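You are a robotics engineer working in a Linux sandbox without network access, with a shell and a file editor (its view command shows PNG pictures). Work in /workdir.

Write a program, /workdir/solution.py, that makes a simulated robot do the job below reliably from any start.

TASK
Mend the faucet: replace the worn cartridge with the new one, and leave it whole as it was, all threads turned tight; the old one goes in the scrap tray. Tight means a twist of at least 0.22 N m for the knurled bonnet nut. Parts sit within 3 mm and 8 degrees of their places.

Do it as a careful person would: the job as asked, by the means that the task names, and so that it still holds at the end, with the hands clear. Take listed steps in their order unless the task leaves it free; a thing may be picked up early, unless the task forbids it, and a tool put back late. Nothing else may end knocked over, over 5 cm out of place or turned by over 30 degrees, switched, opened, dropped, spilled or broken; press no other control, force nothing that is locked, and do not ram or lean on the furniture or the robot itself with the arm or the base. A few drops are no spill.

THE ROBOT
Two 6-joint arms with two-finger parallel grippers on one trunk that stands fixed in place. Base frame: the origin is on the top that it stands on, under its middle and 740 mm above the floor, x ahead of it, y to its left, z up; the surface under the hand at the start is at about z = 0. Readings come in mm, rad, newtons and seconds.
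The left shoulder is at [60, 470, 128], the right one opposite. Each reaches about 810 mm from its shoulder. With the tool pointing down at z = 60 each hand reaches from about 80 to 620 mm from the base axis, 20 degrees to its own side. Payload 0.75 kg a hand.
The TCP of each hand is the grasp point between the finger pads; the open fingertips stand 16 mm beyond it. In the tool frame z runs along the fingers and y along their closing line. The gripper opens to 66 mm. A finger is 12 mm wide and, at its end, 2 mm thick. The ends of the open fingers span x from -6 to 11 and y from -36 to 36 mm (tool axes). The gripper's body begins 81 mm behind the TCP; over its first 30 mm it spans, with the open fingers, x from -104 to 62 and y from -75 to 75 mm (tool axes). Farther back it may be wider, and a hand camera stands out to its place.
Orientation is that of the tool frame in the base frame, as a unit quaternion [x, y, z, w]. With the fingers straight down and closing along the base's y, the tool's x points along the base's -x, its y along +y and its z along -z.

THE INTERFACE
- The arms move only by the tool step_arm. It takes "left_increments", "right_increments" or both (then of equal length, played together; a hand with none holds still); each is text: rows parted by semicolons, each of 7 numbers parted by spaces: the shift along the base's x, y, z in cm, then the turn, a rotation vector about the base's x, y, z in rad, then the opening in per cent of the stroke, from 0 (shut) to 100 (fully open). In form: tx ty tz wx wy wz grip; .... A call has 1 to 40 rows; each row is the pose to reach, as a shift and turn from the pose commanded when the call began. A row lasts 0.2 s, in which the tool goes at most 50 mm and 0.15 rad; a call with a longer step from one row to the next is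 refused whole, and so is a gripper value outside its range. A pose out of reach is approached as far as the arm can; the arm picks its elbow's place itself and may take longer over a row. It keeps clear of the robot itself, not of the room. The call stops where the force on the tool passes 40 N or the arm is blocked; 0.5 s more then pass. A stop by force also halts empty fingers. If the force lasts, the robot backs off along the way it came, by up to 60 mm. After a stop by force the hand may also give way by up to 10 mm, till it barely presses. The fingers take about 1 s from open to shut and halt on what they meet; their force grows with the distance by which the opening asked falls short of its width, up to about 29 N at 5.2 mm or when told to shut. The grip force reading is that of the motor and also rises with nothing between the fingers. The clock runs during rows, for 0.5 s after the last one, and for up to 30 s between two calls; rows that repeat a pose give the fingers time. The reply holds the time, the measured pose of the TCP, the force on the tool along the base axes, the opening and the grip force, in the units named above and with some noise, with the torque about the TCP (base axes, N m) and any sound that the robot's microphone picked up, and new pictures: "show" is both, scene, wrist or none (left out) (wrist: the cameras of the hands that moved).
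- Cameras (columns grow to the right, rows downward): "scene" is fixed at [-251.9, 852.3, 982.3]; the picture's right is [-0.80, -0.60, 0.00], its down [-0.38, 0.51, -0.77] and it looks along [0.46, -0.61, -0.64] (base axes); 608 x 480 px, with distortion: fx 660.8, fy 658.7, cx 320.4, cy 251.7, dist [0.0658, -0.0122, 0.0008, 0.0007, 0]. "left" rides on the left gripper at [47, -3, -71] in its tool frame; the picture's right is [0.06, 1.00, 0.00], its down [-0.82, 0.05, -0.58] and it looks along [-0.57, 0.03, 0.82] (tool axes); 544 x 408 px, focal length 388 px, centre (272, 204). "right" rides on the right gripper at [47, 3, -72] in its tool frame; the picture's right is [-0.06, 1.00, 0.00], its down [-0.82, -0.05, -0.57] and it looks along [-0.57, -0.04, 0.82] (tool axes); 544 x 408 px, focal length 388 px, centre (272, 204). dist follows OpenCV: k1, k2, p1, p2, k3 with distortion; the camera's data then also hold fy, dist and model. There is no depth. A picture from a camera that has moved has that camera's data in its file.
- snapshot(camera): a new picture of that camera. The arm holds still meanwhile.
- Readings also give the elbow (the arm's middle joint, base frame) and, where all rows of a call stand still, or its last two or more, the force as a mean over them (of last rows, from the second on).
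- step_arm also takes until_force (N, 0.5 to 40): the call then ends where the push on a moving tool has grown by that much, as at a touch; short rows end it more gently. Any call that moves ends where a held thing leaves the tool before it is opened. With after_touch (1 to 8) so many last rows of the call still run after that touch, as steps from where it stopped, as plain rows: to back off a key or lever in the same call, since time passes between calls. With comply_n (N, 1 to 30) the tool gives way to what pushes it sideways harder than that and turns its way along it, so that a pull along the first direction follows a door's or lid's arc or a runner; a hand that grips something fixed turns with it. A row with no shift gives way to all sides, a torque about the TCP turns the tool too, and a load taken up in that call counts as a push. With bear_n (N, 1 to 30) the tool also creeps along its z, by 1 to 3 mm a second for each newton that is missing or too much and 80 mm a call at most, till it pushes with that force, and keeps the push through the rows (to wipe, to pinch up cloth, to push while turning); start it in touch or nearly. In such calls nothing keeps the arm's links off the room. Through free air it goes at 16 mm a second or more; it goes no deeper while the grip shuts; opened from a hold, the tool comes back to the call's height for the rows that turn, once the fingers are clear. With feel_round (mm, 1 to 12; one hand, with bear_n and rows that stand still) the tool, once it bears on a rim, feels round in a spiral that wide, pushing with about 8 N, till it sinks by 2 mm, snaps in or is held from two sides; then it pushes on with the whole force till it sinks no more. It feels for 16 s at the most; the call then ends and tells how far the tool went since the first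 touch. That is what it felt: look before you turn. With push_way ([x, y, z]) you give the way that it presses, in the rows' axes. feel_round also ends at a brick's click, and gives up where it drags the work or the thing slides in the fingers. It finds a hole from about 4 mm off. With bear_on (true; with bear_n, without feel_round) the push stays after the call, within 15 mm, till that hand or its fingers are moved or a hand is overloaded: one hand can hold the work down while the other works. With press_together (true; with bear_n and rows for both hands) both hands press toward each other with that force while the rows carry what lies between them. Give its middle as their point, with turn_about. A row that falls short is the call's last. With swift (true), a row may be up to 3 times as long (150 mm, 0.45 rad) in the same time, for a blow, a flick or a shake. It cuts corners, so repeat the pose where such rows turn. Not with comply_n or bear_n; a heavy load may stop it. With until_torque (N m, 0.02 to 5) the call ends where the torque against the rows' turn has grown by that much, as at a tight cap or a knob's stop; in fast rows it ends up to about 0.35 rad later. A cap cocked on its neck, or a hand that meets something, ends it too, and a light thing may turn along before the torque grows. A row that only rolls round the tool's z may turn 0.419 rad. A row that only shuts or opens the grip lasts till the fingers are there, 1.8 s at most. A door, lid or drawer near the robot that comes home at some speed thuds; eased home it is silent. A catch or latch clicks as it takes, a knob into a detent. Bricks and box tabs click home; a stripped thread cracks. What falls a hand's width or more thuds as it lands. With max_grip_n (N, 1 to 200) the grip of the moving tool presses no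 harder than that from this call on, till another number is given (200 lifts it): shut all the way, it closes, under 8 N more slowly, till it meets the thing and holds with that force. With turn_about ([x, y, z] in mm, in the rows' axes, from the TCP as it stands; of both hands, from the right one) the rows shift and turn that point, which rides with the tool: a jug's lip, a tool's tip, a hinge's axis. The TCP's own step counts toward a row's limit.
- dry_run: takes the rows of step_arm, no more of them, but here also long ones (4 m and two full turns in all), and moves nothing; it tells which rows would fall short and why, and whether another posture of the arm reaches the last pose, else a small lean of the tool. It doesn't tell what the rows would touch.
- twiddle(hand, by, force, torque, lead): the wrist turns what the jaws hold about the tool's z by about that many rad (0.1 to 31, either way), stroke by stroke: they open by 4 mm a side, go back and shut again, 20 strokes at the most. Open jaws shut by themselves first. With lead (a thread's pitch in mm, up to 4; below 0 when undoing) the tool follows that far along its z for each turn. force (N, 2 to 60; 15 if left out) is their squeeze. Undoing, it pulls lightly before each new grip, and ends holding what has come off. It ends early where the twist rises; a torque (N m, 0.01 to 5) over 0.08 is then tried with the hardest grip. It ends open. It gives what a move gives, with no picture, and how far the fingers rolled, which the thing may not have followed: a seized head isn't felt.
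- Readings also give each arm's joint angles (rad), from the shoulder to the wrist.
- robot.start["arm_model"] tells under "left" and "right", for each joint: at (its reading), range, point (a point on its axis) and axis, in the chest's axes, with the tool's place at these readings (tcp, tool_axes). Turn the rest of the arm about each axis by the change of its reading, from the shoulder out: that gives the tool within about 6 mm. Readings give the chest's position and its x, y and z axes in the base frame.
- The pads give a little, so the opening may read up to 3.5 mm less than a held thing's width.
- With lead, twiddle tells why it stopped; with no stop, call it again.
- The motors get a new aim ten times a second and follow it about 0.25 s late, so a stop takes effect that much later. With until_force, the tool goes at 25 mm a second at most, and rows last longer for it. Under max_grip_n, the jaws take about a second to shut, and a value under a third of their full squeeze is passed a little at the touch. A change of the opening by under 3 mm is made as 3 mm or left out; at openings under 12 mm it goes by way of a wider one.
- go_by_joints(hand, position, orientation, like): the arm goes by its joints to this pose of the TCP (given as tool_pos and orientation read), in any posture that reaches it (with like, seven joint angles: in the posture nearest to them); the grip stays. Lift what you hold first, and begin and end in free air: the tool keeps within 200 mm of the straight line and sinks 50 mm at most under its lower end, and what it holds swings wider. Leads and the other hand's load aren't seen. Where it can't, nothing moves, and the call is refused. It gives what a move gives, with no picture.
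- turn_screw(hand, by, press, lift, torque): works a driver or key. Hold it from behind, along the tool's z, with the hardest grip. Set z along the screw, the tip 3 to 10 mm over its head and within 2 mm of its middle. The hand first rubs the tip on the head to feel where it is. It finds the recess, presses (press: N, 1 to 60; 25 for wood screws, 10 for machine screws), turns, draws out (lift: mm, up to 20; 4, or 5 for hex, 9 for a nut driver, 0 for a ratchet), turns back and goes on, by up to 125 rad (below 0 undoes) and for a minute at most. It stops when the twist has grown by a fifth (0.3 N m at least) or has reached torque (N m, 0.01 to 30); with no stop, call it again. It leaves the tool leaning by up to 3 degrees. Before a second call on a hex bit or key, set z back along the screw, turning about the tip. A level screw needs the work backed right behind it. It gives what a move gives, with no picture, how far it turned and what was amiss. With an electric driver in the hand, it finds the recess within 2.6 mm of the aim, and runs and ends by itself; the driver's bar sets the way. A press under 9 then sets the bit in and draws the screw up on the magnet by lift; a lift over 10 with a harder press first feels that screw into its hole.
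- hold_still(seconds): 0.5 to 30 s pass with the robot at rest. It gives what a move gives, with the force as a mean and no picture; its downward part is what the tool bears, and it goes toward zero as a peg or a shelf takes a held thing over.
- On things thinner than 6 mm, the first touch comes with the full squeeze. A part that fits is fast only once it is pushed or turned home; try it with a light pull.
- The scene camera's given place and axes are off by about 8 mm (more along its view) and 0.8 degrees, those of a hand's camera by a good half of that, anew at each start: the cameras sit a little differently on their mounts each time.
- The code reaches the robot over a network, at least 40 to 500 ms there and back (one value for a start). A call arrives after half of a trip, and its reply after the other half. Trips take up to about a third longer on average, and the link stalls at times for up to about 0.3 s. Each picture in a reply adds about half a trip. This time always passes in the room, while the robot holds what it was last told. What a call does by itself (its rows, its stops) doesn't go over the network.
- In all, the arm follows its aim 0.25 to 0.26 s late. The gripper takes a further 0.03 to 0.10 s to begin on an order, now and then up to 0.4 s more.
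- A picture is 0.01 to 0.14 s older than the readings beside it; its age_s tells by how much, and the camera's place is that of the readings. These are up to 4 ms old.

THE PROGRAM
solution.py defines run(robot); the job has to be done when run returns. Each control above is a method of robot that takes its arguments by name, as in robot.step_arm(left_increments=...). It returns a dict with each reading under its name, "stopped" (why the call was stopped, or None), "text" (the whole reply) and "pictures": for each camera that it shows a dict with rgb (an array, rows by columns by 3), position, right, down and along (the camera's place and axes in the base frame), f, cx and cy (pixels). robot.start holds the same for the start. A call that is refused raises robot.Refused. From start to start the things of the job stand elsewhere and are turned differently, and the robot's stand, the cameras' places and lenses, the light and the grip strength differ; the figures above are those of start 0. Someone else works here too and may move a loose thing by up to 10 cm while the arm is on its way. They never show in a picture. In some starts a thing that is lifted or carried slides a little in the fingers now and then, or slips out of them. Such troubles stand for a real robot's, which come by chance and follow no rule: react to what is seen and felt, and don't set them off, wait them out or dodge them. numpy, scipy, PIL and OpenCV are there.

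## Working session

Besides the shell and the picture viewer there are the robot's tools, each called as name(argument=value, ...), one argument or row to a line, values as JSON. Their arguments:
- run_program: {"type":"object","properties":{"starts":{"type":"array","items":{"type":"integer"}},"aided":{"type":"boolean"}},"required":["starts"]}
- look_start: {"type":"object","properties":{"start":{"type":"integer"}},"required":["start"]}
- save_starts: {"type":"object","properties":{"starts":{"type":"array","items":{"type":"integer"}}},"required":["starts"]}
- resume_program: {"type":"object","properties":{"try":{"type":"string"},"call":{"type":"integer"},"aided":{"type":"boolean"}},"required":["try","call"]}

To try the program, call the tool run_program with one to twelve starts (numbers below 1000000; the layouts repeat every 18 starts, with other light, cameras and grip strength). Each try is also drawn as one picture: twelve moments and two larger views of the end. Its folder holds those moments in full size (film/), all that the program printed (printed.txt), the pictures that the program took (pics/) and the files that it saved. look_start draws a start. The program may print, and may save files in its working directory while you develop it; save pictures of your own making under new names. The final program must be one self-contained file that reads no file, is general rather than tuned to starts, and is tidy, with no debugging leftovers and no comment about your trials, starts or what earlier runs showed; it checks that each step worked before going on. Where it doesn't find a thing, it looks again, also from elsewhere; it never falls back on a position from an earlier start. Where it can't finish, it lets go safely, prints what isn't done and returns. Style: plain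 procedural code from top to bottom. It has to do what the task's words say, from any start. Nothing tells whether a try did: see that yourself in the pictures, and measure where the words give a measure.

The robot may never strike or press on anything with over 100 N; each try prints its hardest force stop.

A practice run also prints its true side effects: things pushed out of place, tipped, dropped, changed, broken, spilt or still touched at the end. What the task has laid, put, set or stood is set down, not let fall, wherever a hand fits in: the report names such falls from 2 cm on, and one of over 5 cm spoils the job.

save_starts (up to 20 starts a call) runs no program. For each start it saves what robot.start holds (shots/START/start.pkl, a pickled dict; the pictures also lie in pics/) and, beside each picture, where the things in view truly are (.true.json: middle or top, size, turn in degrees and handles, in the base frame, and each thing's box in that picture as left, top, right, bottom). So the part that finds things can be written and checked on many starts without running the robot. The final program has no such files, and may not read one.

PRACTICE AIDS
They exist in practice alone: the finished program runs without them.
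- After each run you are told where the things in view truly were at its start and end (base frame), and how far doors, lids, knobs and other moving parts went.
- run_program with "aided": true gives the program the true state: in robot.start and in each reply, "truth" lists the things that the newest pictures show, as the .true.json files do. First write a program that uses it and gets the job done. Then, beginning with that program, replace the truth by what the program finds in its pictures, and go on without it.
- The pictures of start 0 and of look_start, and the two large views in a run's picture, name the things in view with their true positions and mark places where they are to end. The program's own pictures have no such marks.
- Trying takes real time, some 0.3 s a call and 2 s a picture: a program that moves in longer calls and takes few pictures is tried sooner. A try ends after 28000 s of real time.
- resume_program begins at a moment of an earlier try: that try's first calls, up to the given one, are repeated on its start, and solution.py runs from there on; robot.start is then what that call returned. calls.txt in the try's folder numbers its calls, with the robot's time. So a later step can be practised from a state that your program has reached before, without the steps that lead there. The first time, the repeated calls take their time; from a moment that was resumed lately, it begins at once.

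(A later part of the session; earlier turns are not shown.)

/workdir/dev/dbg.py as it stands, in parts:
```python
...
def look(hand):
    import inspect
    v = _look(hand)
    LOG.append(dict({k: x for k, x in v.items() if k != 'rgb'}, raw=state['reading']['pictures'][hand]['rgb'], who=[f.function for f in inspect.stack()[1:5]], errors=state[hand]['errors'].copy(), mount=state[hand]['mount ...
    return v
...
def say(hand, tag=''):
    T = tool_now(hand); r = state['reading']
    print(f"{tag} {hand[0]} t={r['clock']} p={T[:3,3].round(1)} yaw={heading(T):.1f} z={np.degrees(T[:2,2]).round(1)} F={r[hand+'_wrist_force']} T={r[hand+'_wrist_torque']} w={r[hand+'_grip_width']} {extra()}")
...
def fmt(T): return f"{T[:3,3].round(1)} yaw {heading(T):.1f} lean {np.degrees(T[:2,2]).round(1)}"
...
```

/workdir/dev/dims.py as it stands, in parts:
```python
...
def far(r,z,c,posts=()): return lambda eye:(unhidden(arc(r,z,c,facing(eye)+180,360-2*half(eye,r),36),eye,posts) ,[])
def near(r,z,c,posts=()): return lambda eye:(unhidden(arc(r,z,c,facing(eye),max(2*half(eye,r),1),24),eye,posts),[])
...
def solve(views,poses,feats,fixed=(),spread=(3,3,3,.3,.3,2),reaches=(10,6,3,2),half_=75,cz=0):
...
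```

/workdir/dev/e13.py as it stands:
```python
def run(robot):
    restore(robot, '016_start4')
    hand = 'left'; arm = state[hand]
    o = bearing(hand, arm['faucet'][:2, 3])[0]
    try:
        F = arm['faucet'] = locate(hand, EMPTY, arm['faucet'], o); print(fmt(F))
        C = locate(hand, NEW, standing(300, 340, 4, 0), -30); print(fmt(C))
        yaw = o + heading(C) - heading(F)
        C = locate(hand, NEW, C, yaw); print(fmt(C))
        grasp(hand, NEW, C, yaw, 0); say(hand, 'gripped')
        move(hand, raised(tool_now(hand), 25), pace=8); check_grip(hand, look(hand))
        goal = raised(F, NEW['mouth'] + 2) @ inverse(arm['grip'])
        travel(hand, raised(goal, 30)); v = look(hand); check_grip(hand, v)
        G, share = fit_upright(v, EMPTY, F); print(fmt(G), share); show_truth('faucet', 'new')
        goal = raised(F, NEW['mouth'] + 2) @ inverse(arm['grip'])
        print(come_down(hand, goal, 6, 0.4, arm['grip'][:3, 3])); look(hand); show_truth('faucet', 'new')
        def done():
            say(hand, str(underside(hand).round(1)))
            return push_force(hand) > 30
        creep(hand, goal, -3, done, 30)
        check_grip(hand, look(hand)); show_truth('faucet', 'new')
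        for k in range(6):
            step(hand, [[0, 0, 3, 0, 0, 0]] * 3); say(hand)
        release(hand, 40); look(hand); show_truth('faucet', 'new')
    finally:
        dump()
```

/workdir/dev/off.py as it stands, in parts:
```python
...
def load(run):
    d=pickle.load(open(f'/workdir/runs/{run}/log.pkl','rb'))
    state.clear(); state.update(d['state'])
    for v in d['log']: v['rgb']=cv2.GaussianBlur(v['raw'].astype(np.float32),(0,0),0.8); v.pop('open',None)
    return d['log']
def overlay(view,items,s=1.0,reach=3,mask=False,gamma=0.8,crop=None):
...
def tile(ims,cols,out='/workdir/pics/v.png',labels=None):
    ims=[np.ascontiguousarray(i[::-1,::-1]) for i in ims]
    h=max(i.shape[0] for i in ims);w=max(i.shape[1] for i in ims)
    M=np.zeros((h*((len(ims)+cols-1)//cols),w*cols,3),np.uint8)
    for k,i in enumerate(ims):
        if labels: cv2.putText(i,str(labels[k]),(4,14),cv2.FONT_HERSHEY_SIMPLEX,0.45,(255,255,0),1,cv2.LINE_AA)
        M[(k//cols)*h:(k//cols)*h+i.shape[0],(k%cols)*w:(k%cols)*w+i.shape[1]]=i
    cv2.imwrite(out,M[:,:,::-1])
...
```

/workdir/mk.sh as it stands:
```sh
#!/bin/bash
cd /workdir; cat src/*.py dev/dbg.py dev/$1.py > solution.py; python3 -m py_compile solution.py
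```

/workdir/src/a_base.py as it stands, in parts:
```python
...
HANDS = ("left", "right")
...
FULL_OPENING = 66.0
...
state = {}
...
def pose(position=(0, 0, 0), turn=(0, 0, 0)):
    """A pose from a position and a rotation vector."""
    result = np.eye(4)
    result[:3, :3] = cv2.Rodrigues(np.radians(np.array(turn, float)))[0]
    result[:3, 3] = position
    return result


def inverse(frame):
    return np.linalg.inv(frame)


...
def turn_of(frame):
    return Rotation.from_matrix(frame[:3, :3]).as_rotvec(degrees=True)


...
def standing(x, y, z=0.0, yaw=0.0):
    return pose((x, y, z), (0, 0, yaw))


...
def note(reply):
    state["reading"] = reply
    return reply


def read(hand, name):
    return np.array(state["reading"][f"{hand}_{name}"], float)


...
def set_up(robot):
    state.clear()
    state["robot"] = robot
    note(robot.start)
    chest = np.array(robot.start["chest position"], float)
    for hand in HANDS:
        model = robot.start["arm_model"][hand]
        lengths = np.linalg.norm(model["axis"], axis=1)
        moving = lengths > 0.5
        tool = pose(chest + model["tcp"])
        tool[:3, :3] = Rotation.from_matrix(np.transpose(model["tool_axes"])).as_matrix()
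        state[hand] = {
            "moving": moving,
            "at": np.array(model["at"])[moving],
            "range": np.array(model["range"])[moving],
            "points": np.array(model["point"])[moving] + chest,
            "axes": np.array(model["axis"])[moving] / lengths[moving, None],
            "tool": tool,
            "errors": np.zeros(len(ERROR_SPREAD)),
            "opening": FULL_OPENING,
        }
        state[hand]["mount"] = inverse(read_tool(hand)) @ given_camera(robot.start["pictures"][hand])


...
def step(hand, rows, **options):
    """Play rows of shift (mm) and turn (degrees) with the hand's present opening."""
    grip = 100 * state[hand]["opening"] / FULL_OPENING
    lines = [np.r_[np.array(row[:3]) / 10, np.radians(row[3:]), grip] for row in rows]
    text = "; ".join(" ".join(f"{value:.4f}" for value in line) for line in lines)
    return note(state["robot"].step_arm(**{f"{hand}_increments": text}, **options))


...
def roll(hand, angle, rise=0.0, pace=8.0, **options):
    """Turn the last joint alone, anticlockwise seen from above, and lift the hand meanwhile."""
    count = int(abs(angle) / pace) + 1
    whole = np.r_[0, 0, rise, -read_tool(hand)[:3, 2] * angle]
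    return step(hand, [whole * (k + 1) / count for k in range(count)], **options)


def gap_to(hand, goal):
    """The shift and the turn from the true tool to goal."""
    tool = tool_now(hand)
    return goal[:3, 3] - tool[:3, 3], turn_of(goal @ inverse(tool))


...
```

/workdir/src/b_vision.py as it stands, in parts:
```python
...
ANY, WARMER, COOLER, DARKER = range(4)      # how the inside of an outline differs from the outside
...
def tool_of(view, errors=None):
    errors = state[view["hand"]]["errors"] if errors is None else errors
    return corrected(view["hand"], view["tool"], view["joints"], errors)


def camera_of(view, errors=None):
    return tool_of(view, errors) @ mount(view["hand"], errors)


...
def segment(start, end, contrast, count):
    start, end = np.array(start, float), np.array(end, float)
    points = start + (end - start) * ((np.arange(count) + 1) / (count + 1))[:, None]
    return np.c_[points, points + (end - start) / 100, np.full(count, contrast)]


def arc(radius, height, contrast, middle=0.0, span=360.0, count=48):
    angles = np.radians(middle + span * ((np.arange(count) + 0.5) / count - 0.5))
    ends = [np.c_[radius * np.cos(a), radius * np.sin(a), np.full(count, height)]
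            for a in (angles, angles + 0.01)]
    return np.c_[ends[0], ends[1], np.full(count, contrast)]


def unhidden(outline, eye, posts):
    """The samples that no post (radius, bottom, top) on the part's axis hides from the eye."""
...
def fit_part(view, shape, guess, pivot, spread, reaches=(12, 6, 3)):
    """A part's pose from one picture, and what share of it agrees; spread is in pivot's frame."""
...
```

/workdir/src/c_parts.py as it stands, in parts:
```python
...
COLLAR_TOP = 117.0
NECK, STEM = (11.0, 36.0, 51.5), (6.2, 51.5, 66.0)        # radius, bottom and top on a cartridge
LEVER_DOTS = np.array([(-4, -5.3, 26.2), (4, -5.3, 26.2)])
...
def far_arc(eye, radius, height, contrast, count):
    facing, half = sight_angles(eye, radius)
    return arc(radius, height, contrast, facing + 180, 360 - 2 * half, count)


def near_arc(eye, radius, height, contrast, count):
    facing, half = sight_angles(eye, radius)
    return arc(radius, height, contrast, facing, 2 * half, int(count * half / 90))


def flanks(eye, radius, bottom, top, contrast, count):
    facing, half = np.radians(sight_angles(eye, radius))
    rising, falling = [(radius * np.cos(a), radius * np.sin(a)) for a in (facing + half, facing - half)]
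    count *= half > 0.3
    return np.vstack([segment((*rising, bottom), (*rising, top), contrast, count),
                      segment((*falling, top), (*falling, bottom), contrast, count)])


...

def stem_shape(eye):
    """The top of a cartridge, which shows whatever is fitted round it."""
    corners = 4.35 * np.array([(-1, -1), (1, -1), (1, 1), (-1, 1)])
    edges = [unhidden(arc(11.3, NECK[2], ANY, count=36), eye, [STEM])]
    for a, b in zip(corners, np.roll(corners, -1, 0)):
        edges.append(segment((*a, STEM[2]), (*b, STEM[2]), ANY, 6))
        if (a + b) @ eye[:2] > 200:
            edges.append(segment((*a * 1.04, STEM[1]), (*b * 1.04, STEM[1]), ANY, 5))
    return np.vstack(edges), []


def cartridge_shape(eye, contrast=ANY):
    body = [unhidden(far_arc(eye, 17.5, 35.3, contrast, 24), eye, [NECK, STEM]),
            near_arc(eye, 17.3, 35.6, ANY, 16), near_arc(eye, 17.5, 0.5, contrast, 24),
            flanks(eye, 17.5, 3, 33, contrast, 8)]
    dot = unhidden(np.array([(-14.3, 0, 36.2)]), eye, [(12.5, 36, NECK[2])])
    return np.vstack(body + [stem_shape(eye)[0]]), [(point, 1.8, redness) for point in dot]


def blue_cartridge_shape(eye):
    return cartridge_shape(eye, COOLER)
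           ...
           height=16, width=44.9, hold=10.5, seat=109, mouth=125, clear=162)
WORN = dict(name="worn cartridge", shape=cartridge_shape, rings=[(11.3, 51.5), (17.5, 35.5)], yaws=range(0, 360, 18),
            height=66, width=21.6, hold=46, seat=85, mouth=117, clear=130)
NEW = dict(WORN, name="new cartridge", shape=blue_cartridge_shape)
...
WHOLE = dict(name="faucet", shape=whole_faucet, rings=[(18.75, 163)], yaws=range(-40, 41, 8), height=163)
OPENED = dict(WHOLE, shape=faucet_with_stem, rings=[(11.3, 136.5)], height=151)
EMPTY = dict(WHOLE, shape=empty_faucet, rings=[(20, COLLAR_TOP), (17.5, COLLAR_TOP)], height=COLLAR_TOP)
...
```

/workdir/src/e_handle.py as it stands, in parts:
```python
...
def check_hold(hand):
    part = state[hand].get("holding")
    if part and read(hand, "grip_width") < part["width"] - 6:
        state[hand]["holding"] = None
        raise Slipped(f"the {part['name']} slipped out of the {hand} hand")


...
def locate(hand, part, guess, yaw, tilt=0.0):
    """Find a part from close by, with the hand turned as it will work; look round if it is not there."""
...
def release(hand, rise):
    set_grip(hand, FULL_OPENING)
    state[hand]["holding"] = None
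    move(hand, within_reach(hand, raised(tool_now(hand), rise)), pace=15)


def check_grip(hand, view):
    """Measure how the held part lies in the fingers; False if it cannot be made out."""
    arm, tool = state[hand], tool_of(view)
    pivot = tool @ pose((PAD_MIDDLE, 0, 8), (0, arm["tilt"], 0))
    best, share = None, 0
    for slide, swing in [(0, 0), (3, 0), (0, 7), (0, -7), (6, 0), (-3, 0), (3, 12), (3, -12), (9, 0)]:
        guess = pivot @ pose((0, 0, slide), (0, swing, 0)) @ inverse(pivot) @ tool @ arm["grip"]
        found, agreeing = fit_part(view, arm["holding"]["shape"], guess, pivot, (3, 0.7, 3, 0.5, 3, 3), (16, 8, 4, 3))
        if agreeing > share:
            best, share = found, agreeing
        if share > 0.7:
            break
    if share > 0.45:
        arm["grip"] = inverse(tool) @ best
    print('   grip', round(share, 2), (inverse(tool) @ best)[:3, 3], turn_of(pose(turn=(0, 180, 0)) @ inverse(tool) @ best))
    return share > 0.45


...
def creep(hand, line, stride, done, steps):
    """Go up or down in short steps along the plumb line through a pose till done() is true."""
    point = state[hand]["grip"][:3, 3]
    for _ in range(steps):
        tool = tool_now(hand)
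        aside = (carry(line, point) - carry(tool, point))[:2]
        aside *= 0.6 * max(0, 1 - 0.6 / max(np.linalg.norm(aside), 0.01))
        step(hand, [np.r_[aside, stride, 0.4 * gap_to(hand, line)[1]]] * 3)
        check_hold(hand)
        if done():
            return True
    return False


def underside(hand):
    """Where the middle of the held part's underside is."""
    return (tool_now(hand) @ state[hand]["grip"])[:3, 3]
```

```bash
cd /workdir && head -30 runs/018_start4/printed.txt | cut -c1-200; tail -1 runs/018_start4/calls.txt
```

```text
[303.8  91.4  -0.3] yaw -53.9 lean [0. 0.]
[324.9 361.3   2.6] yaw 131.7 lean [0. 0.]
[323.4 362.4   2.7] yaw -138.9 lean [ 0. -0.]
gripped l t=627.5 p=[322.5 363.7  55.5] yaw=128.1 z=[ 0.  -0.5] F=[0.5, -1.2, 3.8] T=[0.07, -0.04, 0.07] w=21.4 
   grip 0.74 [ 2.91  0.13 53.74] [ 1.25  1.46 96.69]
   grip 0.75 [ 3.09  0.09 53.26] [ 1.22  1.53 95.86]
[303.7  91.2   0.4] yaw -53.9 lean [-0.1 -0.1] 0.5614035087719298
    faucet [276.0, 64.0, 59.0] yaw -55.0 tilt 0 z [0.0, 117.0]; new cartridge [310.0, 88.0, 188.0] yaw -49.0 tilt 2 z [154.0, 221.0]
0.24967933415304225
    faucet [276.0, 64.0, 59.0] yaw -55.0 tilt 0 z [0.0, 117.0]; new cartridge [306.0, 85.0, 153.0] yaw -49.0 tilt 1 z [120.0, 187.0]
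[304.3  90.7 117.3] l t=660.5 p=[302.3  90.6 170.6] yaw=-149.7 z=[-0.8 -1.5] F=[3.6, -5.2, 0.9] T=[0.1, 0.08, 0.0] w=21.4 
[304.1  91.2 116.2] l t=662.1 p=[302.1  91.  169.6] yaw=-149.7 z=[-0.8 -1.4] F=[2.2, -3.5, 0.1] T=[-0.02, 0.0, 0.0] w=21.4 
[302.9  90.2 115.4] l t=663.6 p=[301.3  90.3 168.7] yaw=-149.7 z=[-1.2 -1.7] F=[1.9, -2.7, 1.2] T=[0.1, 0.02, 0.06] w=21.4 
[302.4  90.6 113.9] l t=665.2 p=[300.9  90.6 167.2] yaw=-150.1 z=[-1.3 -1.6] F=[0.1, 0.8, 0.4] T=[0.03, 0.05, 0.07] w=21.4 
[303.3  90.3 113.4] l t=666.8 p=[301.6  90.5 166.7] yaw=-150.2 z=[-1.1 -1.8] F=[-0.1, -0.7, 1.2] T=[0.05, 0.03, -0.02] w=21.4 
[303.2  90.4 112.9] l t=668.3 p=[301.5  90.6 166.2] yaw=-150.2 z=[-1.1 -1.8] F=[-0.6, 0.5, 5.5] T=[0.06, -0.03, -0.01] w=21.4 
[302.9  91.5 107.6] l t=669.8 p=[301.4  91.2 160.9] yaw=-150.3 z=[-1.3 -1.3] F=[-1.7, 1.3, -0.6] T=[-0.15, 0.03, -0.09] w=21.4 
[303.2  91.4 104.6] l t=671.4 p=[301.6  90.9 157.9] yaw=-150.3 z=[-1.3 -1. ] F=[-0.3, 0.5, 1.2] T=[0.01, 0.11, -0.09] w=21.4 
[303.1  91.4 101.9] l t=672.9 p=[301.7  90.9 155.2] yaw=-149.9 z=[-1.4 -1. ] F=[1.1, -3.4, 8.0] T=[0.23, 0.05, -0.06] w=21.4 
[303.1  91.2 101.7] l t=674.5 p=[301.5  91.1 155.1] yaw=-149.9 z=[-1.2 -1.5] F=[2.6, -3.3, 9.6] T=[0.23, 0.06, -0.09] w=21.4 
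[303.2  90.9 101.1] l t=676.0 p=[301.3  90.9 154.4] yaw=-149.8 z=[-0.9 -1.6] F=[0.9, -2.6, 11.5] T=[0.22, 0.04, -0.04] w=21.4 
[303.   90.7  99.8] l t=677.6 p=[301.3  90.9 153.1] yaw=-149.8 z=[-1.1 -1.8] F=[-2.6, 3.4, 7.1] T=[-0.1, -0.16, -0.06] w=21.4 
[303.   90.6  99.7] l t=679.1 p=[301.3  90.8 153. ] yaw=-149.8 z=[-1.1 -1.8] F=[-1.5, 2.4, 10.5] T=[0.03, -0.07, -0.01] w=21.4 
[303.2  90.9  97.1] l t=680.6 p=[301.4  91.  150.4] yaw=-149.9 z=[-1.  -1.7] F=[-1.1, -0.7, 12.4] T=[0.14, 0.17, -0.04] w=21.4 
[303.3  91.   97. ] l t=682.2 p=[301.4  91.  150.3] yaw=-149.7 z=[-0.9 -1.6] F=[-2.5, 1.7, 14.1] T=[0.03, 0.07, -0.29] w=21.4 
[303.2  90.8  97. ] l t=683.8 p=[301.4  90.9 150.4] yaw=-149.7 z=[-1.  -1.7] F=[-4.0, 3.6, 15.5] T=[0.02, -0.14, -0.03] w=21.4 
[303.3  90.8  96.9] l t=685.3 p=[301.5  90.9 150.3] yaw=-149.7 z=[-1.  -1.7] F=[-2.0, 2.3, 19.4] T=[0.31, 0.01, -0.03] w=21.4 
[303.   90.8  92.6] l t=686.8 p=[301.4  90.4 145.9] yaw=-149.6 z=[-1.2 -1.3] F=[-2.3, 1.7, 18.9] T=[0.17, -0.06, -0.03] w=21.4 
[303.1  90.8  91.5] l t=688.4 p=[301.5  90.5 144.9] yaw=-149.6 z=[-1.2 -1.3] F=[-3.2, 1.3, 21.9] T=[0.33, 0.06, 0.02] w=21.4 
[302.8  90.8  89.2] l t=689.9 p=[301.4  90.4 142.6] yaw=-149.7 z=[-1.4 -1.2] F=[-2.5, 3.0, 24.5] T=[0.32, 0.07, -0.03] w=21.4 
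368 710.2 s step_arm
```

```bash
cd /workdir && cat > dev/t18.py <<'EOF'
exec(open('/workdir/dev/off.py').read())
L=load('018_start4'); arm=state['left']; print(len(L),[v['who'][0] for v in L])
ims=[]
for i in (3,4,5,6):
    v=L[i]; tool=tool_of(v)
    T=inverse(camera_of(v))@tool@arm['grip']
    ims.append(overlay(v,[(NEW['shape'],T)] if i%2==0 else [],1.7,3,crop=(150,20,394,380)))
tile(ims,4)
EOF
python3 dev/t18.py
```

```text
9 ['look_at', 'look_at', 'look_at', 'look_at', 'run', 'run', 'run', 'run', 'run']
```

View /workdir/pics/v.png

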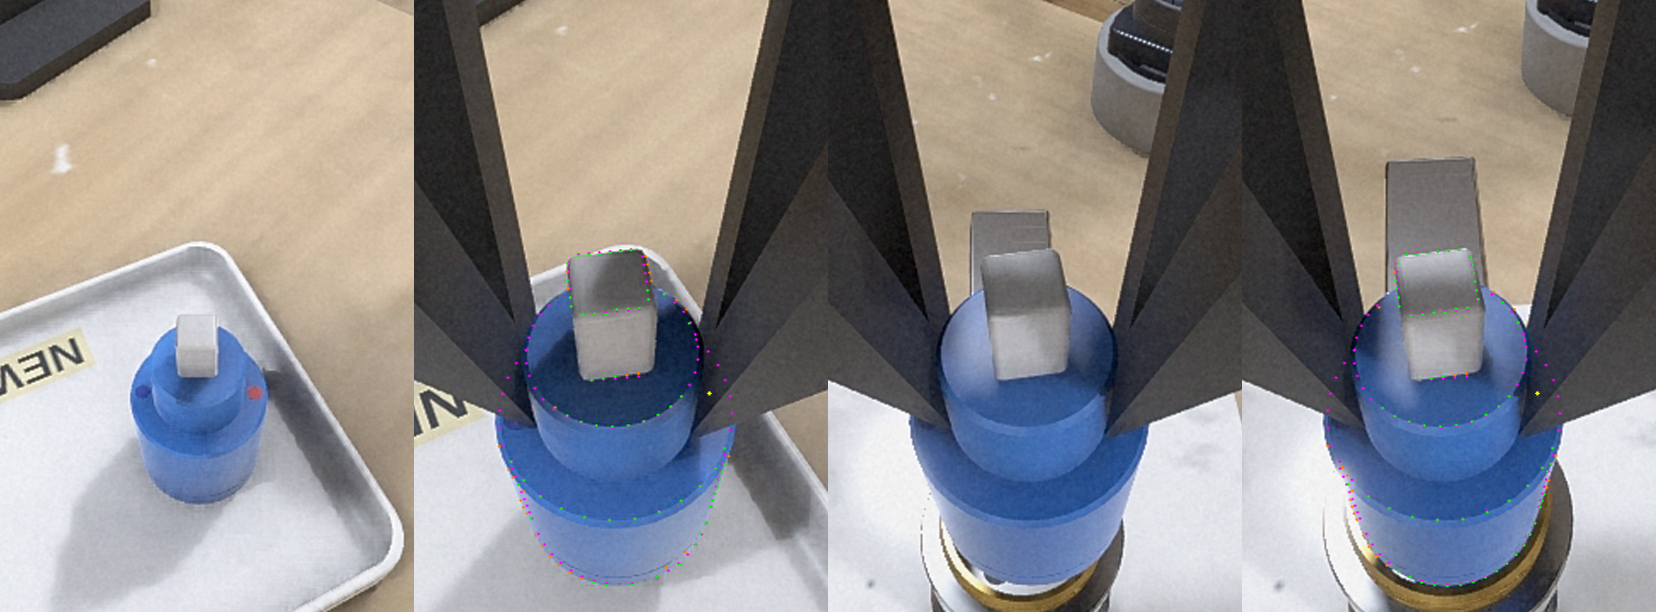

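```bash
cd /workdir && cat > dev/t19.py <<'EOF'
exec(open('/workdir/dev/dims.py').read())
L2=load('018_start4'); arm=state['left']
def inhand(v,x,depth,yaw): return tool_of(v)@pose((x,0,depth),(0,180,0))@pose(turn=(0,0,yaw))
def sq(h,z,c,which):
    C=np.array([(-h,-h),(h,-h),(h,h),(-h,h)])
    def f(eye):
        E=[segment((*a*.8+b*.2,z),(*b*.8+a*.2,z),c,8) for a,b in zip(C,np.roll(C,-1,0)) if ((a+b)@eye[:2]>200)==which]
        return np.vstack(E),[]
    return f
def ups(h,c):
    C=np.array([(-h,-h),(h,-h),(h,h),(-h,h)])
    def f(eye):
        ang=[np.linalg.det([eye[:2],p-eye[:2]]) for p in C]
        a,b=C[np.argmax(ang)],C[np.argmin(ang)]
        return np.vstack([segment((*a,52),(*a,65),c,8),segment((*b,65),(*b,52),c,8)]),[]
    return f
def fl(eye): return flanks(eye,17.5,3,33,COOLER,12),[]
vs=[L2[4],L2[5],L2[6],L[23],L[24],L[26],L[27],L2[3]]
ps=[inhand(v,3,53.5,101.5) for v in vs[:3]]+[standing(324.4,361,2.8,-139)]*5
P=[NECK,STEM]
r=solve(vs,ps,[('shoulder far',far(17.5,35.3,COOLER,P),17.5,35.3,0,1),('shoulder near',near(17.3,35.6,ANY),17.3,35.6,.5,.5),('flank',fl,17.5,20,.3,0),('bottom',near(17.5,.5,COOLER),17.5,.5,0,1),
 ('neck far',far(11.3,51.5,ANY,[STEM]),11.3,51.5,.5,.5),('neck near',near(11.3,51.5,ANY),11.3,51.5,.5,.5),('stem far',sq(4.35,66,ANY,False),4.35,66,.5,0),('stem near',sq(4.35,66,ANY,True),4.35,66,.5,0),('stem base',sq(4.5,52,WARMER,True),4.5,52,.3,.5),('ups',ups(4.4,ANY),4.4,55,.5,0)],cz=40,spread=(2,2,2,1,1,5),half_=125,reaches=(8,5,3,3,2))
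tile(r,4)
EOF
python3 dev/t19.py
```

```text
view 0 [-0.15 -0.13  1.17  0.22  0.1   1.15] [4, 23, 22, 22, 5, 11, 23, 2, 8, 15]
view 1 [ 0.16 -0.2   1.31  0.31  0.18  0.4 ] [4, 24, 21, 21, 5, 13, 24, 7, 8, 15]
view 2 [ 0.17 -0.11  1.29  0.3   0.22  1.32] [4, 24, 18, 22, 5, 13, 22, 6, 8, 15]
view 3 [ 0.37 -0.46 -0.92  0.14 -0.43 -2.55] [21, 23, 17, 24, 21, 22, 23, 8, 8, 15]
view 4 [ 0.36  1.68 -0.83  0.1  -0.23  0.12] [20, 23, 19, 23, 17, 21, 23, 8, 8, 16]
view 5 [-0.43 -0.61  0.13  0.1  -0.6   2.33] [20, 24, 14, 24, 20, 18, 10, 16, 15, 15]
view 6 [ 0.66 -0.08 -0.7  -0.07 -0.54 -1.25] [18, 18, 24, 24, 22, 21, 24, 8, 8, 16]
view 7 [-1.09  1.31 -0.5   0.04 -0.17 -0.97] [21, 19, 16, 23, 17, 16, 23, 8, 8, 16]
shoulder far r 17.5 z 35.42
shoulder near r 17.51 z 35.43
flank r 17.35 z 20.0
bottom r 17.5 z 0.86
neck far r 11.53 z 51.56
neck near r 11.47 z 51.55
stem far r 4.47 z 66.0
stem near r 4.16 z 66.0
stem base r 4.16 z 52.58
ups r 4.34 z 55.0
```

View /workdir/pics/v.png

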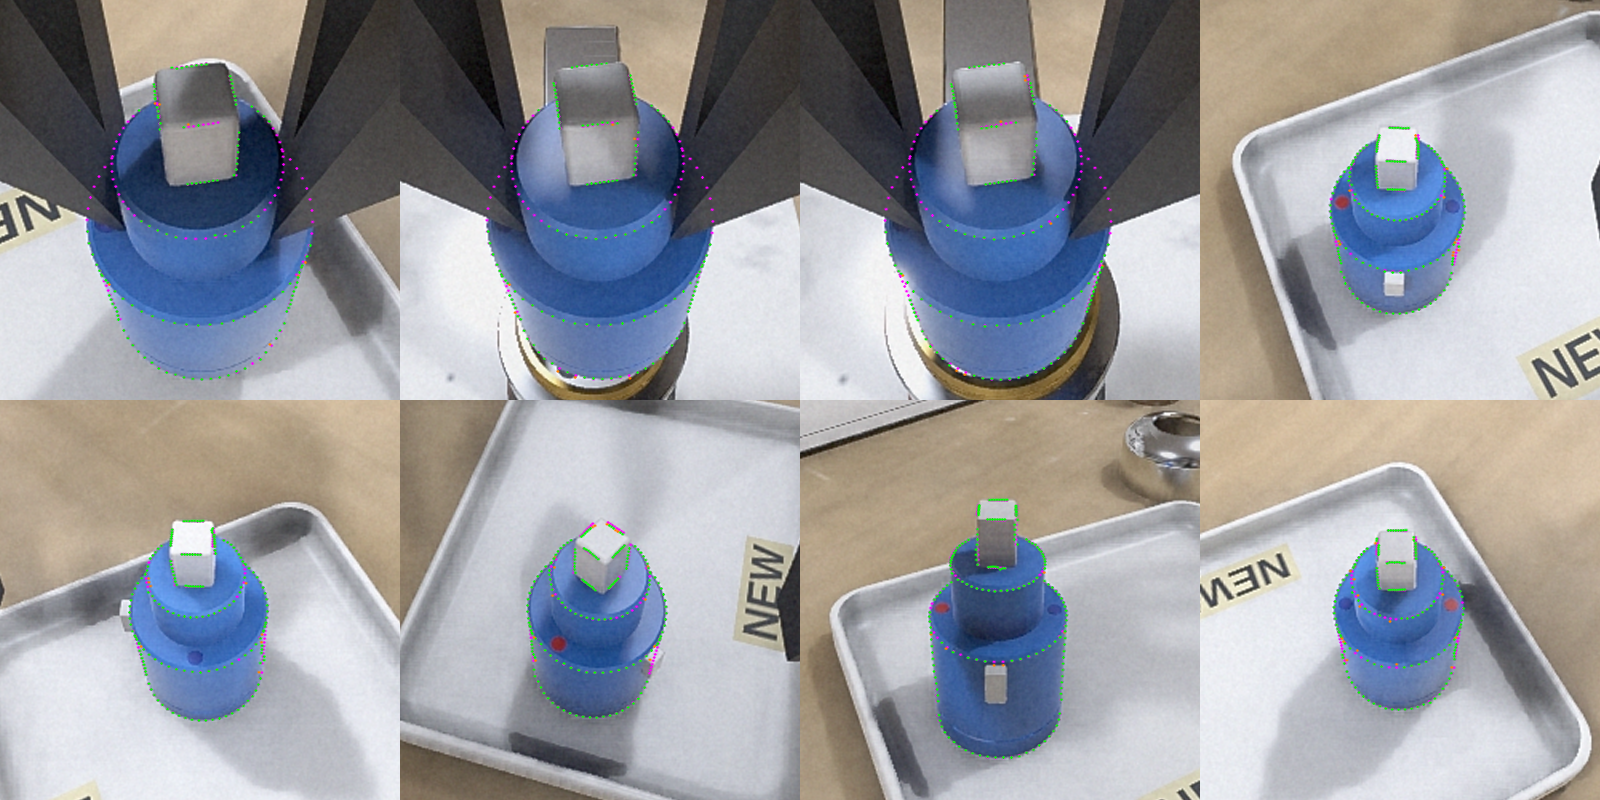

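```bash
cd /workdir && python3 - <<'EOF'
s=open('/workdir/src/c_parts.py').read()
old=s[s.index('def stem_shape('):s.index('    dot = unhidden(')]
new='''def stem_shape(eye):
    """The top of a cartridge, which shows whatever is fitted round it."""
    corners = np.array([(-1, -1), (1, -1), (1, 1), (-1, 1)])
    edges = [unhidden(arc(11.5, NECK[2], ANY, count=36), eye, [STEM])]
    for a, b in zip(corners, np.roll(corners, -1, 0)):
        a, b = 0.9 * a + 0.1 * b, 0.9 * b + 0.1 * a
        facing = (a + b) @ eye[:2] > 40
        for size, height in [(4.16, STEM[2]), (4.45, 52)] if facing else [(4.45, STEM[2])]:
            edges.append(segment((*a * size, height), (*b * size, height), ANY, 6))
    sides = [np.linalg.det([eye[:2], corner]) for corner in corners]
    for corner in corners[[np.argmin(sides), np.argmax(sides)]] * 4.34:
        edges.append(segment((*corner, STEM[1]), (*corner, STEM[2]), ANY, 5))
    return np.vstack(edges), []


def cartridge_shape(eye, contrast=ANY):
    body = [unhidden(far_arc(eye, 17.5, 35.4, contrast, 24), eye, [NECK, STEM]),
            near_arc(eye, 17.5, 35.4, ANY, 16), near_arc(eye, 17.5, 0.9, contrast, 24),
            flanks(eye, 17.4, 3, 33, contrast, 8)]
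'''
s=s.replace(old,new).replace('(11.3, 51.5)','(11.5, 51.5)').replace('(11.3, 136.5)','(11.5, 136.5)').replace('(11.0, 36.0, 51.5)','(11.3, 36.0, 51.55)')
open('/workdir/src/c_parts.py','w').write(s)
s=open('/workdir/src/e_handle.py').read()
old=s[s.index('    for slide, swing in'):s.index('    if share > 0.45:')]
new='''    for slide, swing in [(0, 0), (3, 0), (0, 7), (0, -7), (6, 0), (-3, 0), (3, 12), (3, -12), (9, 0)]:
        for twist in (0, -9, 9) if len(part["yaws"]) > 1 else (0,):
            guess = pivot @ pose((0, 0, slide), (0, swing, twist)) @ inverse(pivot) @ tool @ arm["grip"]
            found, agreeing = fit_part(view, part["shape"], guess, pivot, (3, 0.7, 3, 0.5, 3, 8), (14, 8, 4, 3, 3))
            if agreeing > share:
                best, share = found, agreeing
        if share > 0.7:
            break
'''
s=s.replace(old,new).replace('arm, tool = state[hand], tool_of(view)\n','arm, tool = state[hand], tool_of(view)\n    part = arm["holding"]\n')
s=s.replace("turn_of(pose(turn=(0, 180, 0)) @ inverse(tool) @ best))","fmt(pose(turn=(0, 180, 0)) @ inverse(tool) @ best)[-32:])")
s=s.replace('''        step(hand, [np.r_[aside, stride, 0.4 * gap_to(hand, line)[1]]] * 3)
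        check_hold(hand)
''','''        row = np.r_[aside, stride, 0.4 * gap_to(hand, line)[1]]
        step(hand, [row] * 3)
        state[hand]["strain"] += row - np.r_[gap_to(hand, tool)] * -1
        check_hold(hand)
''')
s=s.replace('''def underside(hand)''','''def relax(hand):
    """Take back what the arm was told to go and could not, so that it no longer presses."""
    strain, state[hand]["strain"] = state[hand]["strain"], np.zeros(6)
    count = int(max(np.linalg.norm(strain[:3]) / 10, np.linalg.norm(strain[3:]) / 4)) + 1
    step(hand, [-strain * (k + 1) / count for k in range(count)])


def underside(hand)''').replace("row - np.r_[gap_to(hand, tool)] * -1","row + np.r_[gap_to(hand, tool)]")
s=s.replace('''def relax(hand):''','''def relax(hand):''')
open('/workdir/src/e_handle.py','w').write(s)
s=open('/workdir/src/a_base.py').read()
s=s.replace('''            "opening": FULL_OPENING,
''','''            "opening": FULL_OPENING,
            "holding": None,
            "strain": np.zeros(6),
''')
open('/workdir/src/a_base.py','w').write(s)
s=open('/workdir/dev/dbg.py').read()
s=s.replace("note(robot.start)\n","note(robot.start)\n    for h in HANDS: state[h].setdefault('strain', np.zeros(6)); state[h].setdefault('holding', None)\n")
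open('/workdir/dev/dbg.py','w').write(s)
s=open('/workdir/dev/e13.py').read()
s=s.replace("C = locate(hand, NEW, standing(300, 340, 4, 0), -30); print(fmt(C))","C = standing(324, 361, 3, -139)")
s=s.replace('''        for k in range(6):
            step(hand, [[0, 0, 3, 0, 0, 0]] * 3); say(hand)
''','''        print(arm['strain']); relax(hand); say(hand)
''').replace("release(hand, 40); look(hand)","release(hand, 40); say(hand); look(hand)")
open('/workdir/dev/e13.py','w').write(s)
EOF
./mk.sh e13
```

```text
(no output)
```

resume_program(
  try="016_start4",
  call=297,
  aided=true,
)

```text
start 4: the program ran to its end; ended at 687 s after 60 calls; force stops 0; side effects: none; picture: runs/019_start4/film.png
truly, at the start (base frame, mm): faucet middle [277.0, 62.0, 59.0], turned -56.0 degrees; new cartridge middle [330.0, 356.0, 37.0], turned -140.0 degrees; chrome dome cap middle [306.0, 81.0, 121.0], turned -56.0 degrees; chrome lever handle middle [274.0, 60.0, 150.0], turned -56.0 degrees; white parts tray middle [311.0, 322.0, 8.0], turned -114.0 degrees; faucet leaflet middle [593.0, 187.0, 133.0], turned -98.0 degrees; scrap tray middle [332.0, -322.0, 15.0], turned -101.0 degrees
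truly, at the end (base frame, mm): faucet middle [276.0, 64.0, 59.0], turned -55.0 degrees; new cartridge middle [304.0, 84.0, 118.0], turned -54.0 degrees; knurled bonnet nut middle [113.0, 262.0, 8.0], turned 136.0 degrees; chrome dome cap middle [361.0, 194.0, 14.0], turned -39.0 degrees; chrome lever handle middle [165.0, 198.0, 13.0], turned -101.0 degrees; worn cartridge middle [421.0, 106.0, 33.0], turned -67.0 degrees; scrap tray top [332.0, -322.0, 4.0], turned -101.0 degrees; white parts tray middle [311.0, 322.0, 8.0], turned -114.0 degrees; faucet leaflet middle [593.0, 187.0, 133.0], turned -98.0 degrees; scrap tray middle [332.0, -322.0, 15.0], turned -101.0 degrees
T=[0.08, 0.04, -0.12] w=21.6 
[304.   91.  101.8] l t=654.7 p=[305.   89.  153.9] yaw=-57.3 z=[ 0.4 -0.4] F=[2.7, -2.8, 10.8] T=[0.18, 0.08, -0.08] w=21.6 
[304.1  91.   99.8] l t=656.3 p=[305.1  89.1 151.9] yaw=-57.2 z=[ 0.5 -0.5] F=[2.3, -2.7, 10.8] T=[0.16, 0.01, -0.07] w=21.6 
[304.2  91.   99.7] l t=657.8 p=[305.1  89.1 151.8] yaw=-57.2 z=[ 0.5 -0.5] F=[0.2, -0.1, 10.8] T=[0.1, 0.03, -0.1] w=21.6 
[304.1  90.8  98.7] l t=659.4 p=[305.1  89.  150.8] yaw=-57.2 z=[ 0.5 -0.6] F=[0.8, -2.1, 15.7] T=[0.26, 0.15, -0.12] w=21.6 
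[304.1  90.8  98.7] l t=660.9 p=[305.1  89.  150.8] yaw=-57.2 z=[ 0.5 -0.6] F=[-1.8, 1.3, 15.5] T=[0.2, 0.09, -0.12] w=21.6 
[304.2  90.7  97.4] l t=662.5 p=[305.1  88.9 149.6] yaw=-57.1 z=[ 0.7 -0.7] F=[0.4, -1.0, 17.8] T=[0.25, 0.09, -0.09] w=21.6 
[304.6  90.4  96.9] l t=664.0 p=[305.3  88.7 149. ] yaw=-57.2 z=[ 0.8 -0.7] F=[-0.8, 1.1, 19.5] T=[0.22, 0.2, 0.02] w=21.6 
[304.5  90.8  94.8] l t=665.6 p=[305.4  88.8 147. ] yaw=-57.2 z=[ 0.6 -0.4] F=[0.1, -0.4, 18.5] T=[0.21, 0.05, -0.07] w=21.6 
[304.7  90.7  90.6] l t=667.1 p=[305.4  88.8 142.8] yaw=-57.1 z=[ 0.8 -0.5] F=[1.8, -3.0, 18.5] T=[0.14, 0.03, -0.07] w=21.6 
[304.4  91.1  88.8] l t=668.7 p=[305.2  89.  141. ] yaw=-57.1 z=[ 0.7 -0.3] F=[-0.3, -1.2, 16.7] T=[0.03, -0.05, 0.04] w=21.6 
[304.1  90.9  86.7] l t=670.2 p=[305.   88.8 138.9] yaw=-57.1 z=[ 0.5 -0.2] F=[1.1, -2.2, 19.2] T=[0.21, 0.0, 0.04] w=21.6 
[303.9  91.3  84.2] l t=671.8 p=[305.2  89.1 136.3] yaw=-57.1 z=[ 0.2 -0.2] F=[0.5, -1.2, 18.5] T=[0.16, -0.02, 0.06] w=21.6 
[304.   91.1  83.9] l t=673.3 p=[305.2  89.1 136. ] yaw=-57.0 z=[ 0.3 -0.4] F=[1.0, -2.8, 24.1] T=[0.33, 0.12, -0.03] w=21.6 
[304.   91.1  83.9] l t=674.8 p=[305.2  89.2 136. ] yaw=-57.0 z=[ 0.3 -0.5] F=[2.6, -3.4, 27.9] T=[0.47, 0.23, -0.04] w=21.6 
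[304.2  91.   83.7] l t=676.4 p=[305.3  89.2 135.9] yaw=-57.1 z=[ 0.5 -0.6] F=[0.3, -1.5, 31.2] T=[0.61, 0.3, 0.01] w=21.6 
   grip 0.68 [-0.52 -0.33 50.97]  -51. ] yaw 2.6 lean [-3.4  0.5]
    faucet [276.0, 64.0, 59.0] yaw -55.0 tilt 0 z [0.0, 117.0]; new cartridge [304.0, 84.0, 118.0] yaw -54.0 tilt 0 z [85.0, 151.0]
[ -0.21   5.26 -39.71   4.24   2.22   0.43]
 l t=680.9 p=[305.1  89.3 136.4] yaw=-57.1 z=[ 0.7 -0.9] F=[4.6, -5.3, -4.5] T=[0.02, -0.22, 0.12] w=21.6 
 l t=684.8 p=[303.4  90.4 172. ] yaw=-57.3 z=[-0.1  0. ] F=[0.1, -0.5, -3.2] T=[-0.1, -0.04, 0.05] w=66.1 
    faucet [276.0, 64.0, 59.0] yaw -55.0 tilt 0 z [0.0, 117.0]; new cartridge [304.0, 84.0, 118.0] yaw -54.0 tilt 0 z [85.0, 151.0]
```

```bash
cd /workdir && head -22 runs/019_start4/printed.txt | cut -c1-200; tail -1 runs/019_start4/calls.txt
```

```text
[303.6  91.8  -0.4] yaw -53.8 lean [0. 0.]
[323.2 360.3   2.3] yaw -139.0 lean [ 0. -0.]
gripped l t=613.3 p=[322.  358.8  55.3] yaw=-143.1 z=[-0.1  0.1] F=[0.8, 0.1, 3.9] T=[-0.04, 0.05, 0.04] w=21.6 
   grip 0.82 [ 2.51  0.02 52.12]  -52.1] yaw 3.2 lean [-0.1  0.2]
   grip 0.83 [ 2.76  0.06 52.13] .1 -52.1] yaw 3.3 lean [0.2 0.2]
[304.2  90.3  -0.2] yaw -54.1 lean [-0.1  0.3] 0.48
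    faucet [276.0, 64.0, 59.0] yaw -55.0 tilt 0 z [0.0, 117.0]; new cartridge [307.0, 91.0, 186.0] yaw -54.0 tilt 3 z [151.0, 220.0]
0.27012096775558125
    faucet [276.0, 64.0, 59.0] yaw -55.0 tilt 0 z [0.0, 117.0]; new cartridge [303.0, 86.0, 153.0] yaw -54.0 tilt 1 z [119.0, 186.0]
[301.5  91.8 119.2] l t=639.2 p=[302.5  90.1 171.3] yaw=-57.2 z=[ 0.5 -0.7] F=[1.3, -3.0, -1.1] T=[-0.03, -0.08, -0.04] w=21.6 
[301.9  91.8 118.5] l t=640.8 p=[302.9  90.1 170.6] yaw=-57.2 z=[ 0.5 -0.7] F=[2.4, -3.6, 1.0] T=[0.05, 0.07, 0.03] w=21.6 
[301.6  92.2 117.8] l t=642.3 p=[302.6  90.4 170. ] yaw=-57.2 z=[ 0.5 -0.6] F=[-2.6, 3.1, -1.5] T=[-0.04, -0.02, -0.02] w=21.6 
[302.1  91.3 117.6] l t=643.9 p=[302.9  89.6 169.7] yaw=-57.2 z=[ 0.6 -0.8] F=[-0.1, -0.4, 1.8] T=[0.1, 0.05, 0.05] w=21.6 
[303.2  91.2 114.7] l t=645.4 p=[304.1  89.5 166.9] yaw=-57.6 z=[ 0.5 -0.7] F=[-2.3, 3.1, 0.8] T=[-0.07, -0.04, 0.06] w=21.6 
[303.9  91.1 110.8] l t=647.0 p=[304.9  89.1 162.9] yaw=-57.5 z=[ 0.4 -0.4] F=[-0.2, 1.4, 1.1] T=[-0.01, -0.03, -0.04] w=21.6 
[304.   90.9 108.3] l t=648.5 p=[305.   88.9 160.4] yaw=-57.5 z=[ 0.4 -0.4] F=[1.6, -1.8, 2.5] T=[0.03, 0.03, -0.06] w=21.6 
[304.   91.1 106.2] l t=650.1 p=[305.1  89.1 158.3] yaw=-57.3 z=[ 0.4 -0.4] F=[0.1, 0.7, -0.7] T=[-0.23, -0.14, -0.09] w=21.6 
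[303.9  91.2 105.2] l t=651.6 p=[305.   89.1 157.3] yaw=-57.3 z=[ 0.4 -0.3] F=[1.5, -3.0, 3.1] T=[0.0, 0.0, -0.08] w=21.6 
[303.9  91.2 103.6] l t=653.2 p=[305.1  89.  155.7] yaw=-57.2 z=[ 0.3 -0.2] F=[2.0, -0.8, 8.2] T=[0.08, 0.04, -0.12] w=21.6 
[304.   91.  101.8] l t=654.7 p=[305.   89.  153.9] yaw=-57.3 z=[ 0.4 -0.4] F=[2.7, -2.8, 10.8] T=[0.18, 0.08, -0.08] w=21.6 
[304.1  91.   99.8] l t=656.3 p=[305.1  89.1 151.9] yaw=-57.2 z=[ 0.5 -0.5] F=[2.3, -2.7, 10.8] T=[0.16, 0.01, -0.07] w=21.6 
[304.2  91.   99.7] l t=657.8 p=[305.1  89.1 151.8] yaw=-57.2 z=[ 0.5 -0.5] F=[0.2, -0.1, 10.8] T=[0.1, 0.03, -0.1] w=21.6 
357 686.1 s step_arm
```

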